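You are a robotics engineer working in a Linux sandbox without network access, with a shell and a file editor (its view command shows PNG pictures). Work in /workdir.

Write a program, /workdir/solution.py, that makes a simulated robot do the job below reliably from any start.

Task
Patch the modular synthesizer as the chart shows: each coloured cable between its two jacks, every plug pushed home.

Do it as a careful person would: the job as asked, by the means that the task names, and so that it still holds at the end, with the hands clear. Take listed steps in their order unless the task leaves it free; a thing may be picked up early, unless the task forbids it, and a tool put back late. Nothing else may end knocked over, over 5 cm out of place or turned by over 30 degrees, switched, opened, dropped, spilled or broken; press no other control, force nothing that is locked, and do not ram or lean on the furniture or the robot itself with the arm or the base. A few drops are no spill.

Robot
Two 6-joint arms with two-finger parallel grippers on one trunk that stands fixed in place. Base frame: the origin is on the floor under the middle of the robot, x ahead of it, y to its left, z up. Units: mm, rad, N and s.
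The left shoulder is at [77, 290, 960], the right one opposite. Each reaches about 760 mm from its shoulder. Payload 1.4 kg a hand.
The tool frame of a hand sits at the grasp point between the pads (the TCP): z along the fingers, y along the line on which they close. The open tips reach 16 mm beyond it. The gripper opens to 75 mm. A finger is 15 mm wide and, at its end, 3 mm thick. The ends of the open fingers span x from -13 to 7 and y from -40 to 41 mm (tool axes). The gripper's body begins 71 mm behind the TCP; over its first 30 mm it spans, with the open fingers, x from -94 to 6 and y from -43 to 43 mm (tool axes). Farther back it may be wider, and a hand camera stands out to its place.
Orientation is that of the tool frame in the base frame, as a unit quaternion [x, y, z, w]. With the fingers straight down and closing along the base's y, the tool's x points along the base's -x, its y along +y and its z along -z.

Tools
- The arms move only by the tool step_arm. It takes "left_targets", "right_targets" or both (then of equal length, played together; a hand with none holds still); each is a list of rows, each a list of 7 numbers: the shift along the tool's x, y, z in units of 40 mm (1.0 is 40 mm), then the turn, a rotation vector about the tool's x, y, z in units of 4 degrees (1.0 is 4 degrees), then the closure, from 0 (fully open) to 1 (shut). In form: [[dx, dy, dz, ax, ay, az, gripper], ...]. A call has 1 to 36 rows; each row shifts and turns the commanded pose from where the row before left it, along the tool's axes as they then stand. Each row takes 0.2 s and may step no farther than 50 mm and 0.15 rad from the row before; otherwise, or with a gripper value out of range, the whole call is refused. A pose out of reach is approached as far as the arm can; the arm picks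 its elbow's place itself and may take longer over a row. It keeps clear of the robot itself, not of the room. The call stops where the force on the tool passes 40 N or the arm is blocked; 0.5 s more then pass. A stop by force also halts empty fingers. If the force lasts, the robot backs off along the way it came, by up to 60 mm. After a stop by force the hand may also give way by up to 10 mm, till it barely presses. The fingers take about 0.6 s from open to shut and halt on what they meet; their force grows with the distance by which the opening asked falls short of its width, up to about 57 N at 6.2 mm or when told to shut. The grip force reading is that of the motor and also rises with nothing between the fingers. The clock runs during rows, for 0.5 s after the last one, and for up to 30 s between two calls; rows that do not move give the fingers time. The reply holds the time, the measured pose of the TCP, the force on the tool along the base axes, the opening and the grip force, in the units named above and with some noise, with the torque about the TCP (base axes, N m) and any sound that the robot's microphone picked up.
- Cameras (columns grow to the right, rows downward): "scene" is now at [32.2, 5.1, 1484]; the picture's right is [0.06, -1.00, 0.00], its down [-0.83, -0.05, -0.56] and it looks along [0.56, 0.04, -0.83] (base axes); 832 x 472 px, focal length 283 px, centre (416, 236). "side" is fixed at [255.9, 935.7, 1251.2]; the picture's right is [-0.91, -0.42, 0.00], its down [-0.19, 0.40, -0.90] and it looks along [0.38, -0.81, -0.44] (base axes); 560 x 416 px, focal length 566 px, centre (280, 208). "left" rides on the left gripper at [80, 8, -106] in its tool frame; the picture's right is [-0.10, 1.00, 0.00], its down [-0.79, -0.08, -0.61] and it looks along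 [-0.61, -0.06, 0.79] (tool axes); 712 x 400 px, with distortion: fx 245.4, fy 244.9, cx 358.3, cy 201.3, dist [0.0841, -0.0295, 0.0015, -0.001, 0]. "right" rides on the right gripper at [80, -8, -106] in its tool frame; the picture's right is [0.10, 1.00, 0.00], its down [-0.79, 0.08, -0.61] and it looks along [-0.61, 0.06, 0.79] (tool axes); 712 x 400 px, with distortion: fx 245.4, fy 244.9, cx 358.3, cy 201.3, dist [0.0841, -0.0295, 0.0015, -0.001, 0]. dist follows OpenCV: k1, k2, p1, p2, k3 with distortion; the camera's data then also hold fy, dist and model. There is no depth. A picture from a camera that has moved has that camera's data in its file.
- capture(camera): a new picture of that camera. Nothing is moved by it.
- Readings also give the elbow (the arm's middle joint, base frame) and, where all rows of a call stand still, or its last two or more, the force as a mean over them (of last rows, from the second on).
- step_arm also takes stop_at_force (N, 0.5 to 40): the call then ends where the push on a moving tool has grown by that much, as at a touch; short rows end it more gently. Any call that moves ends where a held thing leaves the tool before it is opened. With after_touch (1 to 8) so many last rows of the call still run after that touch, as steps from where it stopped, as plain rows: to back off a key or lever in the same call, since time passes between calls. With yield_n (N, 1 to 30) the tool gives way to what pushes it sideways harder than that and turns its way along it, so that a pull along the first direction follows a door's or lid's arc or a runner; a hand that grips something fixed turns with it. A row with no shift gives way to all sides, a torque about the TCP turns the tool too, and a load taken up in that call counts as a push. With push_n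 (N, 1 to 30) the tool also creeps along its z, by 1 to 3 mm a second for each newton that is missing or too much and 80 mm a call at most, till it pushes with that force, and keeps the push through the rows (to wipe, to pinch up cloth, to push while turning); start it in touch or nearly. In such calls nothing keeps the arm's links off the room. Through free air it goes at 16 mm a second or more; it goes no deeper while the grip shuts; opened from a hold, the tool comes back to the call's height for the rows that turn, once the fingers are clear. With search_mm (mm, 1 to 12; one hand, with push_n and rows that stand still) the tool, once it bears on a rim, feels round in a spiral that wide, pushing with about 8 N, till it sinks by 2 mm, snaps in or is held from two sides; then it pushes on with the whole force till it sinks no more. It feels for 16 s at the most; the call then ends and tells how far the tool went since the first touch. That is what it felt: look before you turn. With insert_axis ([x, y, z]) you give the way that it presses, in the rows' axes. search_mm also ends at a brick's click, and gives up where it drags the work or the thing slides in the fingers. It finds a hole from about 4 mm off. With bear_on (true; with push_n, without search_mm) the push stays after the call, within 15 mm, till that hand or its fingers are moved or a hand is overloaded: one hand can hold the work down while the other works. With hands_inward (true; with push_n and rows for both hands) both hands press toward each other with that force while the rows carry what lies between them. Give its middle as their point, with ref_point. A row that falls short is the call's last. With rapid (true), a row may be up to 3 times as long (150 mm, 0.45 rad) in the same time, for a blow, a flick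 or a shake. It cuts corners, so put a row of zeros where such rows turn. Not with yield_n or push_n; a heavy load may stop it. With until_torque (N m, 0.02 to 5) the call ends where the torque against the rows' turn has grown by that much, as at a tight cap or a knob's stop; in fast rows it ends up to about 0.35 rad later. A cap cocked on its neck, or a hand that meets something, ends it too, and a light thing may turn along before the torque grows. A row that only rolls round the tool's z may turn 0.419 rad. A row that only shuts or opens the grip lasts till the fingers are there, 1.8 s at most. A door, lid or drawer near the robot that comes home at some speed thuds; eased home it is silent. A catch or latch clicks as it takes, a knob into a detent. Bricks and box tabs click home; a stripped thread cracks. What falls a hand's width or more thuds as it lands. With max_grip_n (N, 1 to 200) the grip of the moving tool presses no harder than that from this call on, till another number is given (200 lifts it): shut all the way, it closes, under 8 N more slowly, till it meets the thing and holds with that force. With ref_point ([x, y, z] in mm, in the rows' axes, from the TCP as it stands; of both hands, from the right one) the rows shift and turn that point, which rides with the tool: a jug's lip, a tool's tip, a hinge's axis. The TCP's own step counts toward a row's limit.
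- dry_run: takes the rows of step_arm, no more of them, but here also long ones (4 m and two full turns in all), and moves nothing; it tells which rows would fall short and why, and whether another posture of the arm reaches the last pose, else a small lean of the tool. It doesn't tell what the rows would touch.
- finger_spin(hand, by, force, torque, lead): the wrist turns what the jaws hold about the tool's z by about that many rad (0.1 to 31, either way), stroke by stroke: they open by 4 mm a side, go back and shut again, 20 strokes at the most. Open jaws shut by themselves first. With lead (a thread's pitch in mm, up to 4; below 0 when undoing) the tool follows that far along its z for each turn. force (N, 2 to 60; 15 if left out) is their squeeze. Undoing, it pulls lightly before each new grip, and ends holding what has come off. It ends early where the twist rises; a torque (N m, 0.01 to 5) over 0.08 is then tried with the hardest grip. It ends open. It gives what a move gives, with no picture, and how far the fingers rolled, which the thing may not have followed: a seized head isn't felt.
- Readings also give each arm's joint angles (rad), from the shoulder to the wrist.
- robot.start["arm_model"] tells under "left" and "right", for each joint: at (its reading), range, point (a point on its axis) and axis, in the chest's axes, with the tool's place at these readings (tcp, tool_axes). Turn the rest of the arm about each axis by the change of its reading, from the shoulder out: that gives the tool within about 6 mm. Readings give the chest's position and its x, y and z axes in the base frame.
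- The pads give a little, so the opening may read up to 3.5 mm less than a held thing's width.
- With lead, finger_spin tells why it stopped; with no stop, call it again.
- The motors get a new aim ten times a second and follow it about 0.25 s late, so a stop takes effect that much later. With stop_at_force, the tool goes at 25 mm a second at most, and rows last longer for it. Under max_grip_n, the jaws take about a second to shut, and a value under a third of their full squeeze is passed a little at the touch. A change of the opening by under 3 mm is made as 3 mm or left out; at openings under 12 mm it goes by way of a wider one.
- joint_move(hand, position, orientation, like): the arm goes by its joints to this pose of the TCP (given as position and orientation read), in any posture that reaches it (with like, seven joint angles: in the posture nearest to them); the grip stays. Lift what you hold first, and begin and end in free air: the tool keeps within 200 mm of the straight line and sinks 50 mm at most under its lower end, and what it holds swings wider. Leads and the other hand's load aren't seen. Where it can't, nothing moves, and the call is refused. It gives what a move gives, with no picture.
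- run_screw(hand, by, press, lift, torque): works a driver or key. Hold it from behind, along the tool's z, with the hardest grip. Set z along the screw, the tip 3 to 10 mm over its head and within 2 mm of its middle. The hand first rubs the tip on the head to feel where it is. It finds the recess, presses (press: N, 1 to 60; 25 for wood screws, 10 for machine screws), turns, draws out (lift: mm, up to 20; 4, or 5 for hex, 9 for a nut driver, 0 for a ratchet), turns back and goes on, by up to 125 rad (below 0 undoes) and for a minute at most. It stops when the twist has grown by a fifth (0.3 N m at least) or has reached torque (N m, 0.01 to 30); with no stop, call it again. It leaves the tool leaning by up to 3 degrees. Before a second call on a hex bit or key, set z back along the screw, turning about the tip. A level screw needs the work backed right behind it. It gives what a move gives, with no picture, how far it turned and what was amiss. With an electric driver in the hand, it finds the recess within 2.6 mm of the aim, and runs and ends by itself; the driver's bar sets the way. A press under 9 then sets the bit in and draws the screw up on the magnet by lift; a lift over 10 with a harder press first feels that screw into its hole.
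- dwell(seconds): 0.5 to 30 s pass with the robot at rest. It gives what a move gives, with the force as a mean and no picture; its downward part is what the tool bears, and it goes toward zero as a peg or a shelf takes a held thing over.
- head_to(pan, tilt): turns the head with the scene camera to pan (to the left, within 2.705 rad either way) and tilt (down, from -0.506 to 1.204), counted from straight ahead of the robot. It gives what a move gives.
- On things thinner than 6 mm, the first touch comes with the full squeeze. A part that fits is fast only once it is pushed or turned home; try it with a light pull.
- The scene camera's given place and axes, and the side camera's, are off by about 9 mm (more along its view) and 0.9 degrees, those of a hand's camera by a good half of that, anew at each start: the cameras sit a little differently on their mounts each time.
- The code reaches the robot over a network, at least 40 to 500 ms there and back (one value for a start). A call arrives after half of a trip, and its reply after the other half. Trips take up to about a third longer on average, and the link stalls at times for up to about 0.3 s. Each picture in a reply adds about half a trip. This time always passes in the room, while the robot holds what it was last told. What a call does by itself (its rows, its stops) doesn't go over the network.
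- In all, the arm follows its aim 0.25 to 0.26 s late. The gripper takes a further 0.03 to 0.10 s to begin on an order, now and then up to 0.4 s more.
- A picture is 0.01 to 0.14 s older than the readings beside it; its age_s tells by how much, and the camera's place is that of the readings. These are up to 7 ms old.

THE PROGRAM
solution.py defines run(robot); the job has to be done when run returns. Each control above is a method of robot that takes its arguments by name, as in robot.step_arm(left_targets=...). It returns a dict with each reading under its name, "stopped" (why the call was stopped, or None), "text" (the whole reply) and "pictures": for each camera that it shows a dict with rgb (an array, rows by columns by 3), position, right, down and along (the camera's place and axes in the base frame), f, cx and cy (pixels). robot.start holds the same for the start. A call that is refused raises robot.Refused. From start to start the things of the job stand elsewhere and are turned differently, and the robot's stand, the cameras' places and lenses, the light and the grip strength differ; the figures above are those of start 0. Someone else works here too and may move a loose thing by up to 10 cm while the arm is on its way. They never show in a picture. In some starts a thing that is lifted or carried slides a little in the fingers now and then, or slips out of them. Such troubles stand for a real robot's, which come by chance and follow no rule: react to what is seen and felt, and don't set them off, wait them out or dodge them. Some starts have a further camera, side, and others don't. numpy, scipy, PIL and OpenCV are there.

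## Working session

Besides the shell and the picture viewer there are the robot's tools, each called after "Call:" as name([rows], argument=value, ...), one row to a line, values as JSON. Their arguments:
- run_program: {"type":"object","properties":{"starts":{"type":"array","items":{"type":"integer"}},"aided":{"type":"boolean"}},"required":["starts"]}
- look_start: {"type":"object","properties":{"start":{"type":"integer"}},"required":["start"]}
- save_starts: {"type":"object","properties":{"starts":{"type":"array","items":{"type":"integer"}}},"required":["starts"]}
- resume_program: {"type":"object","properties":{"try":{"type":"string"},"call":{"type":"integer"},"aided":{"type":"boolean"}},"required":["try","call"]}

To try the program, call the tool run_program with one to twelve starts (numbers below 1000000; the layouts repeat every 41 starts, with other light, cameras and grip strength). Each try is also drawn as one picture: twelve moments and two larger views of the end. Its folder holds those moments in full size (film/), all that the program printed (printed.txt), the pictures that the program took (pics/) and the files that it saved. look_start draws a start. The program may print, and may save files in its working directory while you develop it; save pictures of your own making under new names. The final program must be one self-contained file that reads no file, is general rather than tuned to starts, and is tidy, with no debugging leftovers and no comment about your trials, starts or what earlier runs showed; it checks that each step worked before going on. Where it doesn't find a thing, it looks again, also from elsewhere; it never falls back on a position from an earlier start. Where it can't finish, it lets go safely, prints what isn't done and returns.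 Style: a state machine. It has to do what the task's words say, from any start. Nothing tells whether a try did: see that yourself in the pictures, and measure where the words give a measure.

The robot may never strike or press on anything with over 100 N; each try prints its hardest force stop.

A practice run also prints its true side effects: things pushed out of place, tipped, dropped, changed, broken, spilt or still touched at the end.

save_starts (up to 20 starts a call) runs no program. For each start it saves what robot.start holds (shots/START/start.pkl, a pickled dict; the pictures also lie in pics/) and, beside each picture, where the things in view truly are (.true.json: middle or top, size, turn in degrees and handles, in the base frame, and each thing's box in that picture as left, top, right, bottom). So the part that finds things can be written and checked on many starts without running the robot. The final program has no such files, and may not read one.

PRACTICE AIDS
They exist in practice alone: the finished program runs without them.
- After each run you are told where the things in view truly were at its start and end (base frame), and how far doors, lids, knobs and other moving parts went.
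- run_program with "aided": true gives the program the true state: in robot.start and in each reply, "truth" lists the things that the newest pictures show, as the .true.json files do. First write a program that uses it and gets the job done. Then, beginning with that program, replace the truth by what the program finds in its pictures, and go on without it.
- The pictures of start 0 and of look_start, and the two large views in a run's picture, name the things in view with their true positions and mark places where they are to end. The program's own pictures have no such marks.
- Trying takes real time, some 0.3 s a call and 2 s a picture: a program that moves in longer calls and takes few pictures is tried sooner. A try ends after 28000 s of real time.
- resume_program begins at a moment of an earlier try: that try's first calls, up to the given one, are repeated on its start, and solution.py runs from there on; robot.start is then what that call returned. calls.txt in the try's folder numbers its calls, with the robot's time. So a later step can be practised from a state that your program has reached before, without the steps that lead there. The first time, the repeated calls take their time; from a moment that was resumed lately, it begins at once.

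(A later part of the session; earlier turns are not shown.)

View /workdir/tmp/a.png

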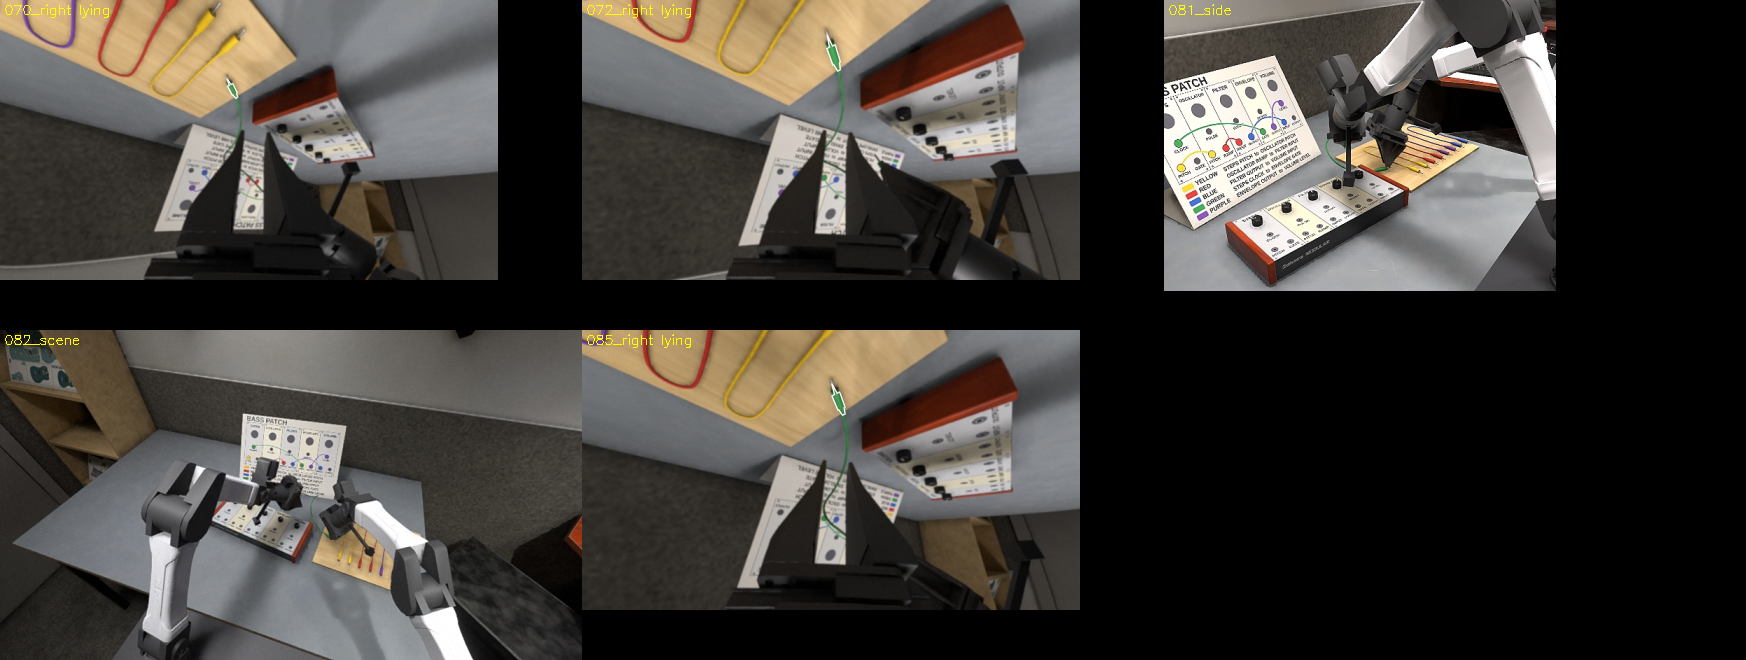

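```bash
cd /workdir && ls && wc -l src/* && cat build.sh && cat src/a_head.py src/b_panel.py
```

```text
build.sh
pics
runs
shots
solution.py
src
start0
tmp
  160 src/a_head.py
  227 src/b_panel.py
  322 src/c_arm.py
  115 src/d_plug.py
  657 src/e_job.py
   74 src/z_dev.py
 1555 total
#!/bin/bash
# usage: build.sh [checkpoint [state]]
cd /workdir
cat src/a_head.py src/b_panel.py src/c_arm.py src/d_plug.py src/e_job.py src/z_dev.py > solution.py
echo "RESUME='$( [ -n "$1" ] && realpath $1)';RESUME_STATE='$2'" >> solution.py
[ -f tmp/extra.py ] && cat tmp/extra.py >> solution.py
python3 -c "import ast;ast.parse(open('solution.py').read())"
import copy

import cv2
import numpy as np
from scipy.optimize import least_squares
from scipy.spatial.transform import Rotation

# ---------------------------------------------------------------- geometry

UP = np.array([0.0, 0.0, 1.0])


def turn(vector):
    """The rotation matrix of a rotation vector (rad)."""
    return cv2.Rodrigues(np.asarray(vector, float))[0]


def turn_vector(matrix):
    return Rotation.from_matrix(matrix).as_rotvec()


def about_x(degrees):
    return turn([np.radians(degrees), 0, 0])


def about_y(degrees):
    return turn([0, np.radians(degrees), 0])


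def about_z(degrees):
    return turn([0, 0, np.radians(degrees)])


def unit(vector):
    vector = np.asarray(vector, float)
    return vector / np.maximum(np.linalg.norm(vector, axis=-1, keepdims=True), 1e-9)


def norm(vector):
    return float(np.linalg.norm(vector))


def heading(vector):
    return float(np.degrees(np.arctan2(vector[1], vector[0])))


def wrap(degrees):
    return (degrees + 180.0) % 360.0 - 180.0


class Pose:
    """A frame: its origin p and its axes, the columns of R."""

    def __init__(self, p=(0, 0, 0), R=None):
        self.p = np.array(p, float)
        self.R = np.eye(3) if R is None else np.array(R, float)

    def __matmul__(self, other):
        return Pose(self.R @ other.p + self.p, self.R @ other.R)

    def __call__(self, points):
        return np.asarray(points, float) @ self.R.T + self.p

    def inv(self):
        return Pose(-self.R.T @ self.p, self.R.T)

    def shifted(self, shift):
        return Pose(self.p + shift, self.R)

    def nudged(self, twist):
        """Shifted by twist[:3] and turned about its own origin by twist[3:]."""
        return Pose(self.p + twist[:3], turn(twist[3:]) @ self.R)

    def minus(self, other):
        """The twist that nudges other onto this pose."""
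        return np.r_[self.p - other.p, turn_vector(self.R @ other.R.T)]


def hand_axes(yaw, forward, sideways=0.0):
    """Tool axes with the fingers down, then leaned forward and sideways and turned by yaw (degrees)."""
    return about_z(yaw) @ about_x(sideways) @ about_y(-forward) @ np.diag([-1.0, 1.0, -1.0])


# Hue and its tolerance (degrees), and the saturations between which a pixel comes to count as that colour.
COLOURS = {"green": (127, 36, 0.15, 0.35), "yellow": (44, 13, 0.50, 0.64), "red": (2, 12, 0.30, 0.55),
           "purple": (277, 30, 0.18, 0.35), "blue": (220, 22, 0.27, 0.45)}


class View:
    """A picture and the camera that took it."""

    def __init__(self, picture):
        self.rgb = np.ascontiguousarray(picture["rgb"], np.uint8)
        self.height, self.width = self.rgb.shape[:2]
        self.focal = np.array([picture["f"], picture.get("fy", picture["f"])], float)
        self.centre = np.array([picture["cx"], picture["cy"]], float)
        self.dist = np.array(picture.get("dist", np.zeros(5)), float)
        u, _, vt = np.linalg.svd(np.column_stack([picture[k] for k in ("right", "down", "along")]))
        self.pose = Pose(picture["position"], u @ vt)
        self.tints = {}

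    def tint(self, colour):
        """How much each pixel has this colour, from 0 to 1."""
        if colour not in self.tints:
            middle, tolerance, pale, full = COLOURS[colour]
            rgb = cv2.GaussianBlur(self.rgb.astype(np.float32), (0, 0), 0.6)
            hue = cv2.cvtColor(rgb, cv2.COLOR_RGB2HSV)[..., 0]
            saturation = np.ptp(rgb, axis=2) / (rgb.max(axis=2) + 10)
            self.tints[colour] = np.float32(np.clip((saturation - pale) / (full - pale), 0, 1)
                                            * np.clip(2.5 - 2 * np.abs(wrap(hue - middle)) / tolerance, 0, 1))
        return self.tints[colour]

    def chroma(self, colour):
        """How far each pixel is from grey toward this colour. Blur does not shift this image's edges."""
        toward = unit(np.cos(np.radians(COLOURS[colour][0] - np.array([0, 120, 240]))))
        return cv2.GaussianBlur(np.float32(self.rgb @ toward), (0, 0), 0.6)

    def at(self, pose):
        """The same picture with the camera taken to be at this pose."""
        other = copy.copy(self)
        other.pose = pose
        return other

    def _distort(self, x, y):
        k1, k2, p1, p2, k3 = self.dist
        r2 = np.minimum(x * x + y * y, 3.2)
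        radial = 1 + r2 * (k1 + r2 * (k2 + r2 * k3))
        return (x * radial + 2 * p1 * x * y + p2 * (r2 + 2 * x * x),
                y * radial + p1 * (r2 + 2 * y * y) + 2 * p2 * x * y)

    def project(self, points):
        local = (np.asarray(points, float) - self.pose.p) @ self.pose.R
        depth = np.maximum(local[..., 2], 1.0)
        pixels = np.stack(self._distort(local[..., 0] / depth, local[..., 1] / depth), -1)
        return np.where(local[..., 2:] > 1.0, pixels * self.focal + self.centre, -1e4)

    def rays(self, pixels):
        seen = (np.asarray(pixels, float) - self.centre) / self.focal
        x, y = seen[..., 0], seen[..., 1]
        for _ in range(6):
            dx, dy = self._distort(x, y)
            x, y = x + (seen[..., 0] - dx), y + (seen[..., 1] - dy)
        return unit(np.stack([x, y, np.ones_like(x)], -1)) @ self.pose.R.T

    def on_level(self, pixels, z):
        """Where the rays through these pixels meet the level plane at height z."""
        rays = self.rays(pixels)
        reach = (z - self.pose.p[2]) / np.minimum(rays[..., 2], -1e-3)
        return self.pose.p + rays * reach[..., None]

    def shows(self, pixels, margin=0):
        u, v = pixels[..., 0], pixels[..., 1]
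        return (u >= margin) & (v >= margin) & (u < self.width - margin) & (v < self.height - margin)

    def sample(self, points, image=None):
        """The picture (or an image of its size) at a two-dimensional grid of points."""
        pixels = self.project(points).astype(np.float32)
        return cv2.remap(self.rgb if image is None else image, pixels[..., 0], pixels[..., 1], cv2.INTER_LINEAR)


# ---------------------------------------------------------------- the synthesizer's panel
# Panel frame: origin in the middle of the panel's face, x toward its knobs, y to the left, z up.

PANEL_Z = 788.0
MODULES = {"STEPS": ("PITCH", "GATE", "CLOCK"), "OSCILLATOR": ("PITCH", "RAMP", "PULSE"),
           "FILTER": ("INPUT", "OUTPUT", "CUTOFF"), "ENVELOPE": ("GATE", "OUTPUT", "INVERT"),
           "VOLUME": ("INPUT", "OUTPUT", "LEVEL")}
MODULE_Y = 132.0 - 66.0 * np.arange(5)
JACKS = {f"{module} {label}": np.array([x, middle + dy, 0.0])
         for (module, labels), middle in zip(MODULES.items(), MODULE_Y)
         for label, (x, dy) in zip(labels, ((-50.0, 16.5), (-50.0, -16.5), (-8.0, 0.0)))}
KNOBS = np.array([[36.0, y, 0.0] for y in MODULE_Y])
LANDMARKS = np.array(list(JACKS.values()) + [[x, y, 0.0] for x in (-70.0, 70.0) for y in MODULE_Y[1:] + 33])
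DRAWING_SCALE = 4.0
DRAWING_HALF = np.array([100.0, 200.0])


def draw_panel():
    """The panel as seen from above, its knob side at the top."""
    image = np.full((*(2 * DRAWING_SCALE * DRAWING_HALF).astype(int), 3), 120, np.uint8)

    def fixed(x, y):
        return tuple(int(round(16 * ((half - v) * DRAWING_SCALE - 0.5))) for half, v in zip(DRAWING_HALF[::-1], (y, x)))

    def box(x0, y0, x1, y1, colour):
        cv2.rectangle(image, fixed(x0, y0), fixed(x1, y1), colour, -1, cv2.LINE_AA, 4)

    def disc(x, y, radius, grey):
        cv2.circle(image, fixed(x, y), int(16 * DRAWING_SCALE * radius), (grey,) * 3, -1, cv2.LINE_AA, 4)

    def write(x, y, text, width, height):
        canvas = np.zeros((60, 60 * len(text)), np.uint8)
        cv2.putText(canvas, text, (5, 50), cv2.FONT_HERSHEY_SIMPLEX, 1.6, 255, 5)
        left, top, w, h = cv2.boundingRect(canvas)
        size = (int(width * DRAWING_SCALE), int(height * DRAWING_SCALE))
        ink = cv2.resize(canvas[top:top + h, left:left + w], size, interpolation=cv2.INTER_AREA)[..., None] / 255.0
        u, v = (int(round(c / 16 - s / 2 + 0.5)) for c, s in zip(fixed(x, y), size))
        area = image[v:v + size[1], u:u + size[0]]
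        area[:] = area * (1 - ink) + 60 * ink

    box(-100, 165, -75, -165, (50, 50, 50))
    for side in (1, -1):
        box(-78, 165 * side, 78, 179 * side, (170, 60, 30))
    for index, (module, y) in enumerate(zip(MODULES, MODULE_Y)):
        box(-75, y + 33, 75, y - 33, (226, 216, 186) if index % 2 else (215, 215, 218))
        write(62.5, y, module, min(5.9 * len(module) + 4, 54), 6.5)
        disc(36, y, 10, 35)
        for dx in (-71.2, 71.2):
            disc(dx, y + 27, 2, 150)
            disc(dx, y - 27, 2, 150)
    for y in MODULE_Y[1:] + 33:
        box(-75, y + 0.15, 75, y - 0.15, (90, 90, 90))
    for name, (x, y, _) in JACKS.items():
        label = name.split()[1]
        write(x - 12.6, y, label, min(5.5 * len(label) - 1.3 * label.count("I") ** 0.5 * 2, 27.7), 5.2)
        for radius, grey in ((6.2, 115), (3.0, 170), (2.0, 25)):
            disc(x, y, radius, grey)
    return image


PANEL_DRAWING = draw_panel()
PANEL_GREY = cv2.cvtColor(PANEL_DRAWING, cv2.COLOR_RGB2GRAY).astype(np.float32)


def level_grid(centre, half, step, z):
    """Points on a level plane, laid out as a picture from above with x at its top and y at its left."""
    xs = centre[0] + np.arange(half[0] - step / 2, -half[0], -step)
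    ys = centre[1] + np.arange(half[1] - step / 2, -half[1], -step)
    x, y = np.meshgrid(xs, ys, indexing="ij")
    return np.stack([x, y, np.full_like(x, z)], -1)


def best_match(view, image, drawing, frames, half, step):
    """Slides a drawing over the planes of these frames, within `half` of their origins.
    Returns the frame in whose middle it best matches the view's image, and that match (0 to 1)."""
    grid, best = level_grid((0, 0), half, step, 0.0), (None, -1.0)
    for frame in frames:
        (u, v), score = peak(cv2.matchTemplate(view.sample(frame(grid), image), drawing, cv2.TM_CCOEFF_NORMED))
        if score > best[1]:
            middle = grid[0, 0] - step * np.array([v + (drawing.shape[0] - 1) / 2, u + (drawing.shape[1] - 1) / 2, 0])
            best = (Pose(frame(middle), frame.R), score)
    return best


def find_drawing(view, image, drawing, frames, half, step):
    """As best_match, but then also tries the best frame slightly turned, nearer and farther."""
    frame, _ = best_match(view, image, drawing, frames, half, step)
    sight = frame.p - view.pose.p
    frames = [frame.nudged(np.r_[far * sight, np.radians(yaw) * UP])
              for far in np.linspace(-0.05, 0.05, 11) for yaw in range(-3, 4)]
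    return best_match(view, image, drawing, frames, step * (np.array(drawing.shape[:2]) / 2 + 4), step)


def search_panel(view, guess, turns):
    """Where the panel lies near a guess, turned from it by about one of `turns`; None if it is not seen."""
    def features(rgb):
        light = np.log(rgb.astype(np.float32) + 12)
        return np.dstack([light.mean(2), 1.5 * (light[..., 0] - light[..., 1]), light[..., 1] - light[..., 2]])

    drawing = cv2.resize(PANEL_DRAWING, None, fx=0.1, fy=0.1, interpolation=cv2.INTER_AREA)[9:-9, 8:-8]
    panel, score = find_drawing(view, features(view.rgb), features(cv2.GaussianBlur(drawing, (0, 0), 0.7)),
                                [guess @ Pose(R=about_z(yaw)) for yaw in turns], (300, 460), 2.5)
    log("panel", score, panel.p, heading(panel.R[:, 0]))  #D
    return Pose(view.on_level(view.project(panel.p), PANEL_Z), panel.R) if score > 0.55 else None


def peak(scores):
    """The place of the highest score, to a fraction of a cell, and that score."""
    _, top, _, (u, v) = cv2.minMaxLoc(scores)
    place = np.array([u, v], float)
    for axis, (line, i) in enumerate(((scores[v], u), (scores[:, u], v))):
        if 0 < i < len(line) - 1:
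            place[axis] += 0.5 * (line[i + 1] - line[i - 1]) / max(2 * top - line[i - 1] - line[i + 1], 1e-6)
    return place, top


def landmark_scores(view, grey, radius):
    """For each landmark in view (the view is in the panel frame): its expected pixel and its match at each shift."""
    pad = 2 * radius + 40
    padded = cv2.copyMakeBorder(grey, pad, pad, pad, pad, cv2.BORDER_REPLICATE)
    found = []
    for mark in LANDMARKS:
        pixel = view.project(mark)
        corners = view.project(mark + np.array([[9, 12, 0], [9, -12, 0], [-9, 12, 0], [-9, -12, 0]]))
        if not view.shows(pixel, 6 - radius // 2) or corners.min() < -1e3:
            continue
        half = np.clip(np.abs(corners - pixel).max(0), 4, 24).astype(int)
        middle = np.round(pixel).astype(int)
        u, v = np.meshgrid(*(m + (np.arange(3 * (2 * h + 1)) - 3 * h - 1) / 3 for m, h in zip(middle, half)))
        spots = ((DRAWING_HALF - view.on_level(np.stack([u, v], -1), 0.0)[..., :2]) * DRAWING_SCALE - 0.5)
        spots = spots.astype(np.float32)
        patch = cv2.remap(PANEL_GREY, spots[..., 1], spots[..., 0], cv2.INTER_LINEAR, borderMode=cv2.BORDER_REPLICATE)
        patch = cv2.GaussianBlur(patch, (0, 0), 2.2)[1::3, 1::3]
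        low, high = middle - half - radius + pad, middle + half + radius + pad + 1
        window = padded[low[1]:high[1], low[0]:high[0]]
        found.append((mark, pixel, cv2.matchTemplate(window, patch, cv2.TM_CCOEFF_NORMED)))
    return found


def fit_camera(view, expected, root, marks, pixels):
    """The camera pose that puts the marks at these pixels; `root` is a root of its covariance about `expected`."""
    def misfit(z):
        miss = (view.at(expected.nudged(root @ z)).project(marks) - pixels) / 0.3
        length = np.linalg.norm(miss, axis=1, keepdims=True) + 1e-9
        return np.r_[(miss * np.sqrt(4 * np.log1p(length ** 2 / 4)) / length).ravel(), z]

    start = np.linalg.solve(root, view.pose.minus(expected))
    return expected.nudged(root @ least_squares(misfit, start, max_nfev=15).x)


def likely_cameras(view, grey, root):
    """The few camera poses, drawn from the expected spread, at which the landmarks match best."""
    def shifts(marks):
        return np.stack([view.at(view.pose.nudged(0.1 * column)).project(marks) - view.project(marks)
                         for column in root.T], -1) / 0.1

    inside = LANDMARKS[view.shows(view.project(LANDMARKS))]
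    if len(inside) < 4:
        return []
    radius = int(np.clip(3 * np.median(np.linalg.norm(shifts(inside), axis=2).max(1)), 6, 70))
    found = landmark_scores(view, grey, radius)
    slopes = shifts(np.array([mark for mark, _, _ in found]))
    random = np.random.default_rng(0)
    draws = 1.3 * random.normal(size=(12000, 6))
    for share in (0.1, 0.05, 0.025):
        slop = np.ones((2 * int(share * radius + 1) + 1,) * 2, np.uint8)
        total = -0.01 * np.sum(draws ** 2, axis=1)
        for slope, (_, _, scores) in zip(slopes, found):
            u, v = np.clip(np.round(slope @ draws.T).astype(int) + radius, 0, 2 * radius)
            total += cv2.dilate(np.maximum(scores - 0.3, 0) ** 2, slop)[v, u]
        best = draws[np.argsort(-total)[:300]]
        draws = np.repeat(best, 30, axis=0) + 2 * share * random.normal(size=(9000, 6))
    chosen = []
    for draw in best:
        if len(chosen) < 3 and all(np.abs(slopes @ (draw - other)).max() > 8 for other in chosen):
            chosen.append(draw)
    return [view.pose.nudged(root @ draw) for draw in chosen]


def track_panel(view, covariance):
    """Finds the landmarks in a view given in the panel frame. Returns those that fit and their pixels."""
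    grey = cv2.cvtColor(view.rgb, cv2.COLOR_RGB2GRAY).astype(np.float32)
    root = np.linalg.cholesky(covariance + np.diag([1, 1, 1, 2e-5, 2e-5, 2e-5]))
    best = (0.0, [], [])
    for pose in likely_cameras(view, grey, root):
        for reach in (6, 3):
            found = [(mark, pixel, *peak(scores)) for mark, pixel, scores in landmark_scores(view.at(pose), grey, reach)]
            found = [(mark, pixel + place - reach, score) for mark, pixel, place, score in found if score > 0.55]
            if len(found) < 4:
                break
            marks, pixels, scores = map(np.array, zip(*found))
            pose = fit_camera(view.at(pose), view.pose, root, marks, pixels)
        else:
            good = np.linalg.norm(view.at(pose).project(marks) - pixels, axis=1) < 1.0
            best = max(best, (np.sum(scores[good] - 0.45), marks[good], pixels[good]), key=lambda entry: entry[0])
    return best[1:]


# ---------------------------------------------------------------- the chart
# Chart frame: as the panel's, for the enlarged drawing of the panel on the leaning sheet.

CHART_SCALE, CHART_LEAN, CHART_Z = 1.176, 60.0, 899.0


def read_chart(view, panel):
    """The pose of the chart behind the panel and the two jacks of each colour on it; None if that is not clear."""
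    def leaning(place, yaw):
        return Pose(place, about_z(yaw) @ about_y(-CHART_LEAN))

    def spots(places, radius):
        return np.linalg.norm(sheet[:, :, None] - CHART_SCALE * places, axis=3).min(axis=2) - radius

    sheet, jacks = level_grid((0, 0), (90, 201), 3.0, 0.0), np.array(list(JACKS.values()))
    drawing = np.float32(np.clip(np.minimum(spots(KNOBS, 16), spots(jacks, 8)) / 5 + 0.5, 0, 1))
    whiteness = np.float32(view.rgb.min(axis=2))
    frames = [leaning([panel.p[0] + behind, panel.p[1], CHART_Z], yaw)
              for behind in range(180, 400, 30) for yaw in range(-30, 31, 5)]
    chart, score = find_drawing(view, whiteness, drawing, frames, (210, 450), 3.0)
    discs = chart(CHART_SCALE * jacks[:, None] + level_grid((0, 0), (4, 4), 2.0, 0.0).reshape(-1, 3))
    hue, saturation, _ = cv2.cvtColor(np.float32(view.sample(discs)).mean(axis=1)[None], cv2.COLOR_RGB2HSV)[0].T
    coloured = saturation > (saturation.min() + np.median(saturation)) / 2
    patch = {colour: [jack for jack, fits in zip(JACKS, coloured & (np.abs(wrap(hue - middle)) < 22)) if fits]
             for colour, (middle, *_) in COLOURS.items()}
    log("chart", score, [len(pair) for pair in patch.values()])  #D
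    if score < 0.5 or any(len(pair) != 2 for pair in patch.values()) or not view.shows(view.project(discs)).all():
        return None
    return Pose(view.on_level(view.project(chart.p), CHART_Z), chart.R), patch
```

```bash
cd /workdir && cat src/c_arm.py src/d_plug.py
```

```text
# ---------------------------------------------------------------- arms

class Kinematics:
    """The six turning joints of one arm: swivel, shoulder, elbow, wrist pitch, wrist yaw and roll."""

    def __init__(self, model, chest):
        self.used = [i for i, axis in enumerate(model["axis"]) if norm(axis) > 0.5]
        self.home = np.array(model["at"], float)[self.used]
        self.limits = np.array(model["range"], float)[self.used]
        self.points = np.array(model["point"], float)[self.used] + chest
        self.axes = unit(np.array(model["axis"], float)[self.used])
        u, _, vt = np.linalg.svd(np.array(model["tool_axes"], float).T)
        self.tool = Pose(np.array(model["tcp"]) + chest, u @ vt)
        # The arm is laid out straight ahead with its fingers down; solve() counts from there.
        self.ahead = np.array([0.0, *self.home[1:4], np.pi / 2, 0.0])
        fingers = self.chain(self.ahead)[0].R[:, 2]
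        self.ahead[3] += np.arctan2(fingers[0], -fingers[2])
        tool, points, axes = self.chain(self.ahead)
        wrist = points[4] + axes[4] * ((points[5] - points[4]) @ axes[4])
        self.wrist = tool.inv()(wrist)
        self.signs = np.sign([axes[0, 2], 1, 1, 1, axes[4, 0], axes[5, 2]])
        corners = [complex(p[0] - points[0, 0], -p[2]) for p in (*points[1:4], wrist)]
        self.shoulder, self.links = corners[0], np.diff(corners)
        self.limits[2, 0] = np.angle(self.links[0] / self.links[1]) + self.ahead[2] + 0.3

    def chain(self, joints):
        """The tool's pose, and each joint's point and axis."""
        R, p = np.eye(3), np.zeros(3)
        points, axes = np.empty((6, 3)), np.empty((6, 3))
        for i in range(6):
            points[i], axes[i] = R @ self.points[i] + p, R @ self.axes[i]
            step = turn(axes[i] * (joints[i] - self.home[i]))
            R, p = step @ R, step @ (p - points[i]) + points[i]
        return Pose(p, R) @ self.tool, points, axes

    def forward(self, joints):
        return self.chain(joints)[0]

    def solve(self, goal):
        """The joint angles for a tool pose; spare() tells whether the arm can take them."""
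        wrist = goal(self.wrist) - [*self.points[0, :2], 0]
        swivel = np.arctan2(wrist[1], wrist[0])
        R = turn([0, 0, -swivel]) @ goal.R
        yaw, pitch, roll = np.arcsin(R[1, 2]), np.arctan2(-R[0, 2], -R[2, 2]), np.arctan2(-R[1, 0], R[1, 1])
        span = complex(np.hypot(*wrist[:2]), -wrist[2]) - self.links[2] * np.exp(1j * pitch) - self.shoulder
        upper, fore = np.abs(self.links[:2])
        cosine = (abs(span) ** 2 - upper ** 2 - fore ** 2) / (2 * upper * fore)
        bend = np.arccos(np.clip(cosine, -1, 1)) - max(cosine - 1, 0)
        shoulder = np.angle(span / (upper + fore * np.exp(1j * bend)) / self.links[0])
        elbow = bend - np.angle(self.links[1] / self.links[0])
        return self.ahead + self.signs * [swivel, shoulder, elbow, pitch - shoulder - elbow, yaw, roll]

    def spare(self, joints):
        """How far (rad) the joints are from the nearest limit; below 0 they are beyond it."""
        return float(min((joints - self.limits[:, 0]).min(), (self.limits[:, 1] - joints).min()))

    def droop(self, joints):
        """The turn that the hand's weight adds, unread, in the wrist's gears."""
        tool, points, axes = self.chain(joints)
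        levers = np.sum(np.cross(tool([-40, 0, -100]) - points, -UP) * axes, axis=1)
        return np.array([0, 0, 0, 0.0055, 0.004, 0]) * np.tanh(levers / 15)


SIDES = ("left", "right")


class Calibration:
    """A Kalman filter over what the readings miss: the errors of both arms and the panel's place."""

    OFFSETS, PLAY, GAINS, MOUNT, SHIFT, LEAN = (slice(i, i + n) for i, n in
                                                ((0, 6), (6, 6), (12, 6), (18, 6), (24, 3), (27, 2)))
    ARM_SPREAD = np.r_[np.radians([1, 1, 1, 2.7, 2.7, 2.7]), 0.0012, 0.0012, 0.0012, 0.003, 0.003, 0.004,
                       0.002, 0.006, 0.006, 0.004, 0.005, 0.002, 5, 5, 5, np.radians([0.6, 0.6, 0.6]),
                       3.5, 3.5, 3.5, np.radians([0.7, 0.7])]
    PANEL_SPREAD = np.array([20, 15, 0, 0, 0, np.radians(2)])
    PARTS = {"left": np.arange(0, 29), "right": np.arange(29, 58), "panel": np.arange(58, 64)}

    def __init__(self, arms):
        self.arms = arms
        self.panel_guess = None
        self.reset()

    def reset(self):
        self.state, self.covariance, self.sightings = np.zeros(64), np.eye(64), []

    def errors(self, side, state=None):
        return (self.state if state is None else state)[self.PARTS[side]] * self.ARM_SPREAD

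    def foot(self, side, errors):
        """How the whole arm is displaced, given that the tool's place is read about right in its home posture."""
        kinematics, lean = self.arms[side].kinematics, turn([*errors[self.LEAN], 0])
        at_home = kinematics.forward(kinematics.home + errors[self.OFFSETS])
        return Pose(kinematics.tool.p + errors[self.SHIFT] - lean @ at_home.p, lean)

    def slips(self, side, errors, joints):
        return errors[self.OFFSETS] + errors[self.PLAY] + errors[self.GAINS] * (joints - self.arms[side].kinematics.home)

    def hand(self, side, joints, state=None):
        """The tool's true pose at these joint angles (readings with their droop)."""
        errors = self.errors(side, state)
        return self.foot(side, errors) @ self.arms[side].kinematics.forward(joints + self.slips(side, errors, joints))

    def mount(self, side, state=None):
        return self.arms[side].mount.nudged(self.errors(side, state)[self.MOUNT])

    def camera(self, side, joints, state=None):
        return self.hand(side, joints, state) @ self.mount(side, state)

    def joints(self, side, pose):
        """The joint readings at which the tool truly has this pose."""
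        errors, kinematics = self.errors(side), self.arms[side].kinematics
        true = kinematics.solve(self.foot(side, errors).inv() @ pose)
        return true - self.slips(side, errors, true - errors[self.OFFSETS]) - kinematics.droop(true)

    def panel(self, state=None):
        return self.panel_guess.nudged((self.state if state is None else state)[self.PARTS["panel"]] * self.PANEL_SPREAD)

    def loosen(self, indices, kept):
        self.state[indices] *= kept
        self.covariance[indices] *= kept
        self.covariance[:, indices] *= kept
        self.covariance[indices, indices] += 1 - kept ** 2

    def place_panel(self, guess):
        self.panel_guess = guess
        self.loosen(self.PARTS["panel"], 0.0)

    def moved(self, side, angle):
        self.loosen(self.PARTS[side][self.PLAY], np.exp(-angle / 0.3))

    def slopes(self, parts, function, state):
        """The derivative of a function of the state that depends on the named parts of it."""
        value = function(state)
        slopes = np.zeros((len(value), len(state)))
        for i in np.concatenate([self.PARTS[part] for part in parts]):
            slopes[:, i] = (function(state + 0.01 * (np.arange(len(state)) == i)) - value) / 0.01
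        return slopes

    def sight_panel(self, view):
        """Learns from the panel's landmarks in a hand's view. Returns how many of them were found."""
        def camera(state):
            return self.panel(state).inv() @ self.camera(view.side, view.joints, state)

        parts, expected = (view.side, "panel"), camera(self.state)
        slopes = self.slopes(parts, lambda state: camera(state).minus(expected), self.state)
        marks, pixels = track_panel(view.at(expected), slopes @ self.covariance @ slopes.T)
        if len(marks) < 6:
            return 0
        return len(marks) * self.learn(parts, lambda state: (view.at(camera(state)).project(marks) - pixels).ravel() / 0.4)

    def weigh(self, parts, misfit, anchor):
        """The state and its information after a measurement, which is taken as linear about `anchor`."""
        slopes = self.slopes(parts, misfit, anchor)
        prior = np.linalg.inv(self.covariance)
        information = prior + slopes.T @ slopes
        return anchor - np.linalg.solve(information, slopes.T @ misfit(anchor) + prior @ (anchor - self.state)), information

    def learn(self, parts, misfit, limit=40.0):
        """Takes in a measurement, given as its misfit (in standard deviations) for a state. Tells if it was credible."""
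        state = self.state
        for _ in range(3):
            state, information = self.weigh(parts, misfit, state)
        self.surprise = (state - self.state) @ np.linalg.solve(self.covariance, state - self.state)
        if self.surprise > limit:
            return False
        self.state, self.covariance = state, np.linalg.inv(information)
        self.sightings = [*self.sightings, (parts, misfit)]
        return True

    def revise(self):
        """Works through the sightings again, now that it is known where to linearise them."""
        anchor = self.state
        self.state, self.covariance = np.zeros_like(anchor), np.eye(len(anchor))
        for parts, misfit in self.sightings:
            for side in SIDES:
                self.moved(side, np.inf)
            self.state, information = self.weigh(parts, misfit, anchor)
            self.covariance = np.linalg.inv(information)


class Arm:
    """One arm's model, its last reading and what it was last told."""

    def __init__(self, side, start):
        self.side = side
        self.kinematics = Kinematics(start["arm_model"][side], np.array(start["chest position"]))
        self.take(start)
        self.aim = self.reading
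        self.mount = self.reading.inv() @ View(start["pictures"][side]).pose
        self.closure = 1.0 if self.gap < 12 else max(0.0, 1 - self.gap / 75)

    def take(self, reply):
        self.read(Pose(reply[self.side + "_position"], Rotation.from_quat(reply[self.side + "_orientation"]).as_matrix()))
        self.gap = reply[self.side + "_finger_gap"]
        self.force = np.array(reply[self.side + "_force"], float)

    def read(self, pose):
        self.reading = pose
        joints = self.kinematics.solve(pose)
        self.joints = joints + self.kinematics.droop(joints)

    def rows(self, path):
        steps = [a.inv() @ b for a, b in zip(path, path[1:])]
        return [[*map(float, step.p / 40), *map(float, np.degrees(turn_vector(step.R)) / 4), self.closure] for step in steps]

    def nearest(self, path):
        """The pose on a commanded path that is nearest to the reading."""
        poses = [a.nudged(b.minus(a) * u) for a, b in zip(path, path[1:]) for u in np.linspace(0, 1, 11)]
        return min(poses, key=lambda pose: norm(pose.minus(self.reading) * [1, 1, 1, 50, 50, 50]))

    def resync(self):
        """After a move through free air: draws the record of the commanded pose toward where the arm came to rest."""
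        miss = self.reading.minus(self.aim)
        self.aim = self.aim.nudged(miss * (0.9 if norm(miss[:3]) > 10 or norm(miss[3:]) > 0.08 else 0.2))


class Rig:
    """Moves the two arms to true poses and takes pictures from true places."""

    def __init__(self, robot):
        self.robot = robot
        self.arms = {side: Arm(side, robot.start) for side in SIDES}
        self.known = Calibration(self.arms)

    def pose(self, side):
        return self.known.hand(side, self.arms[side].joints)

    def spare(self, side, pose):
        return self.arms[side].kinematics.spare(self.known.joints(side, pose))

    def look(self, side):
        arm = self.arms[side]
        view = View(self.robot.capture(camera=side)["pictures"][side])
        arm.read(view.pose @ arm.mount.inv())
        view.side, view.joints = side, arm.joints
        return self.placed(view)

    def placed(self, view, state=None):
        """A hand's view, set where its camera truly was as far as that is known now."""
        return view.at(self.known.camera(view.side, view.joints, state))

    def play(self, paths, rest=0, **options):
        """Sends the arms along lists of commanded poses, all of one length, and then lets them rest."""
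        paths = {side: [self.arms[side].aim, *path] for side, path in paths.items()}
        paths = {side: path + path[-1:] * rest for side, path in paths.items()}
        count = len(next(iter(paths.values()))) - 1
        size = -(-count // -(-count // 36))
        for first in range(0, count, size):
            parts = {side: path[first:first + size + 1] for side, path in paths.items()}
            reply = self.robot.step_arm(**{side + "_targets": self.arms[side].rows(part) for side, part in parts.items()},
                                        **options)
            for side, arm in self.arms.items():
                before = arm.joints
                arm.take(reply)
                self.known.moved(side, np.abs(arm.joints - before).max())
                if side in parts:
                    arm.aim = arm.nearest(parts[side]) if reply["stopped"] else parts[side][-1]
                    if "is now the measured one" in reply["text"]:
                        arm.aim = arm.reading
            if reply["stopped"]:
                break
        return reply

    def within_reach(self, side, goal):
        """The pose itself or, if it is too far for the arm, the same place with the fingers leaned outward."""
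        axis = unit(np.cross(goal.p - self.arms[side].kinematics.points[0], UP))
        poses = (Pose(goal.p, turn(np.radians(lean) * axis) @ goal.R) for lean in range(0, 60, 3))
        return next((pose for pose in poses if self.spare(side, pose) > 0.02), goal)

    def route(self, side, goal):
        """The way to a true pose, as a function from 0 to 1: a straight line wherever the arm can follow one."""
        kinematics, aim, goal = self.arms[side].kinematics, self.arms[side].aim, self.within_reach(side, goal)
        first, last = kinematics.solve(aim), np.clip(self.known.joints(side, goal), *(kinematics.limits + [0.02, -0.02]).T)
        end = kinematics.forward(last)

        def by_joints(u):
            return kinematics.forward(first + u * (last - first))

        def straight(u):
            return Pose(aim.p + u * (end.p - aim.p), by_joints(u).R)

        room = min(kinematics.spare(first), kinematics.spare(last), 0.04) - 0.02
        fits = all(kinematics.spare(kinematics.solve(straight(u))) > room for u in np.linspace(0.1, 0.9, 7))
        return straight if fits else by_joints

    def move(self, goals, pace=40.0, rest=0, **options):
        """Moves the given hands together to true poses, by at most `pace` mm a row."""
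        routes = {side: self.route(side, goal) for side, goal in goals.items()}
        count = 1
        for route in routes.values():
            poses = [route(u) for u in np.linspace(0, 1, 9)]
            steps = np.array([b.minus(a) for a, b in zip(poses, poses[1:])])
            count = max(count, 8 * np.linalg.norm(steps[:, :3], axis=1).max() / pace,
                        8 * np.linalg.norm(steps[:, 3:], axis=1).max() / 0.125)
        speeds = np.ones(int(np.ceil(count)))
        if pace > 10 and count > 1:
            speeds = np.r_[0.5, speeds[1:], 0.4, 0.1]
        shares = np.cumsum(speeds) / speeds.sum()
        reply = self.play({side: [route(u) for u in shares] for side, route in routes.items()}, rest, **options)
        if rest and not reply["stopped"]:
            for side in goals:
                self.arms[side].resync()
        return reply

    def settle(self, side, goal, within=0.8, tries=4):
        """Corrects for the joints' friction until the tool is at the goal's place. Returns the distance left."""
        arm = self.arms[side]
        for _ in range(tries):
            miss = goal.minus(self.pose(side))
            if norm(miss[:3]) < within or norm(miss[:3]) > 40:
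                break
            twist = 0.7 * miss[3:] * min(1.0, 0.15 / norm(miss[3:])) * (norm(miss[3:]) > 0.03)
            self.play({side: [arm.aim.nudged(np.r_[0.8 * miss[:3], twist])]})
        return norm(goal.p - self.pose(side).p)

    def open(self, side, gap, rest=3):
        """Sets the fingers' opening; 0 grips."""
        self.arms[side].closure = 1 - gap / 75
        if rest:
            self.play({side: []}, rest)


# ---------------------------------------------------------------- plugs
# Plug frame: origin at the root of the pin, z along the pin, y along the line on which the fingers close on it.

PIN, BODY, BODY_RADIUS = 14.0, 24.5, 4.75


def plug_frame(root, axis, across):
    z = unit(axis)
    x = unit(np.cross(across, z))
    return Pose(root, np.column_stack([x, np.cross(z, x), z]))


def centred(plug):
    """A plug's pose in the tool frame once the fingers have closed on it."""
    return plug_frame(plug.p * [1, 0, 1], plug.R[:, 2] * [1, 0, 1], [0, 1, 0])


def grasp(angle, along, depth):
    """The tool's pose in the plug frame: the pin points `angle` degrees from the fingers toward the camera,
    and the plug's point at `along` lies `depth` beyond the TCP."""
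    R = about_y(-angle)
    return Pose(np.array([0, 0, along]) - R @ [0, 0, depth], R)


def outline_marks(band, whole):
    """Points just inside a plug's outline, then as many just outside it; of its front end alone unless `whole`.
    Each row: along the axis, across it, toward the rim of an end face, and onward in the picture."""
    inner, outer = [], []
    for side in (1, -1):
        widths = [(along, BODY_RADIUS) for along in (np.linspace(2 - BODY, -2, 7) if whole else (-0.5, -2, -3.5))]
        for along, radius in widths + [(-BODY - 4, 3.3), (-BODY - 8, 2.7)] * whole:
            inner.append([along, side * max(radius - band, 0), 0, 0])
            outer.append([along, side * (radius + band), 0, 0])
        for off in (1.0, 2.2, 3.2):
            rim = np.sqrt(BODY_RADIUS ** 2 - off ** 2)
            inner.append([0, side * off, rim, -band])
            outer.append([0, side * off, rim, band])
    return np.array(inner + outer)[..., None]


def outline_scores(view, image, roots, axes, band, whole=True):
    """For each plug pose, by how much the image is stronger `band` mm inside its outline than outside."""
    sight = unit(roots - 12 * axes - view.pose.p)
    across = unit(np.cross(axes, sight))
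    onward = np.cross(sight, across)
    bulge = np.abs(np.sum(axes * sight, axis=1))[:, None, None] * onward[:, None]
    marks = outline_marks(band, whole)
    points = (roots[:, None] + marks[:, 0] * axes[:, None] + marks[:, 1] * across[:, None]
              + marks[:, 2] * bulge + marks[:, 3] * onward[:, None])
    inside, outside = np.split(view.sample(points, image), 2, axis=1)
    return np.mean(inside - outside, axis=1)


def fit_plug(views, colour, guess, spread, whole=True):
    """The pose near a guess at which a plug best matches the views, and its poorest match among them (0 to 1).
    `spread` is the doubt in the guess: along its three axes (mm) and about its x and y (degrees)."""
    def poses(draws):
        offsets = draws * spread
        about = np.radians(offsets[:, 3:])
        axes = np.column_stack([np.sin(about[:, 1]), -np.sin(about[:, 0]), np.cos(about).prod(axis=1)])
        return guess(offsets[:, :3]), unit(axes) @ guess.R.T

    def matches(images, draws, band):
        return np.array([outline_scores(view, image, *poses(draws), band, whole) for view, image in zip(views, images)])

    def scaled_chroma(view, draws):
        roots, axes = poses(draws)
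        image = view.chroma(colour)
        return image / max(np.percentile(view.sample((roots - 3 * axes)[None], image), 70), 4.0)

    random, tints = np.random.default_rng(0), [view.tint(colour) for view in views]
    images, draws = tints, 1.3 * random.normal(size=(4000, 5))
    for band, kept in ((2.5, 100), (2.0, 60), (1.6, 60), (1.5, 60), (1.0, 60), (1.0, 80)):
        best = draws[np.argsort(0.01 * np.sum(draws ** 2, axis=1) - matches(images, draws, band).sum(axis=0))[:kept]]
        if band == 1.6:
            best = best[np.linalg.norm(best - best[0], axis=1) < 2]
            images = [scaled_chroma(view, best) for view in views]
        jitter = np.minimum(0.3, 0.25 * band * np.array([1, 1, 1, 3, 3]) / spread)
        draws = best[random.integers(len(best), size=1200)] + jitter * random.normal(size=(1200, 5))
    draw = best.mean(axis=0, keepdims=True)
    roots, axes = poses(draw)
    return plug_frame(roots[0], axes[0], guess.R[:, 1]), float(matches(tints, draw, 2.2).min())


def lying_plugs(view, colour, z, centre, reach):
    """The plugs of a colour that lie at height z within reach of a point, best first, each with its match."""
    image = view.tint(colour)
    grid = level_grid(centre, (reach, reach), 2.0, z)
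    middles = grid[cv2.blur(view.sample(grid, image), (3, 3)) > 0.55]
    middles = middles[::len(middles) // 1200 + 1]
    angles = np.radians(np.arange(0, 360, 15))
    ways = np.column_stack([np.cos(angles), np.sin(angles), 0 * angles])
    axes = np.tile(ways, (len(middles), 1))
    roots = np.repeat(middles, len(ways), axis=0) + 12 * axes
    scores = outline_scores(view, image, roots, axes, 2.5) if len(roots) else np.zeros(0)
    found = []
    while len(found) < 3 and scores.max(initial=0) > 0.4:
        best = np.argmax(scores)
        middle = roots[best] - 12 * axes[best]
        fits = [fit_plug([view], colour, plug_frame(middle + 12 * axis, axis, np.cross(axis, UP)), [0.1, 2, 6, 8, 0.1])
                for axis in (axes[best], -axes[best])]
        plug, score = max(fits, key=lambda fit: fit[1])
        found.append((plug, score))
        local = plug.inv()(roots - 12 * axes)
        scores[(np.abs(local[:, 1]) < 9) & (np.abs(local[:, 2] + 20) < 35)] = scores[best] = 0
    return sorted(found, key=lambda fit: -fit[1])


def on_wood(view, plug):
    """Whether a lying plug has the wooden board on both sides of it."""
    beside = [[[-5, y, along] for along in range(-16, 13, 4)] for y in (-12, -9, 9, 12)]
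    rgb = np.float32(view.sample(plug(beside)))
    return np.percentile((rgb[..., 0] - rgb[..., 2]) / (rgb.sum(axis=2) + 10), 60) > 0.09
```

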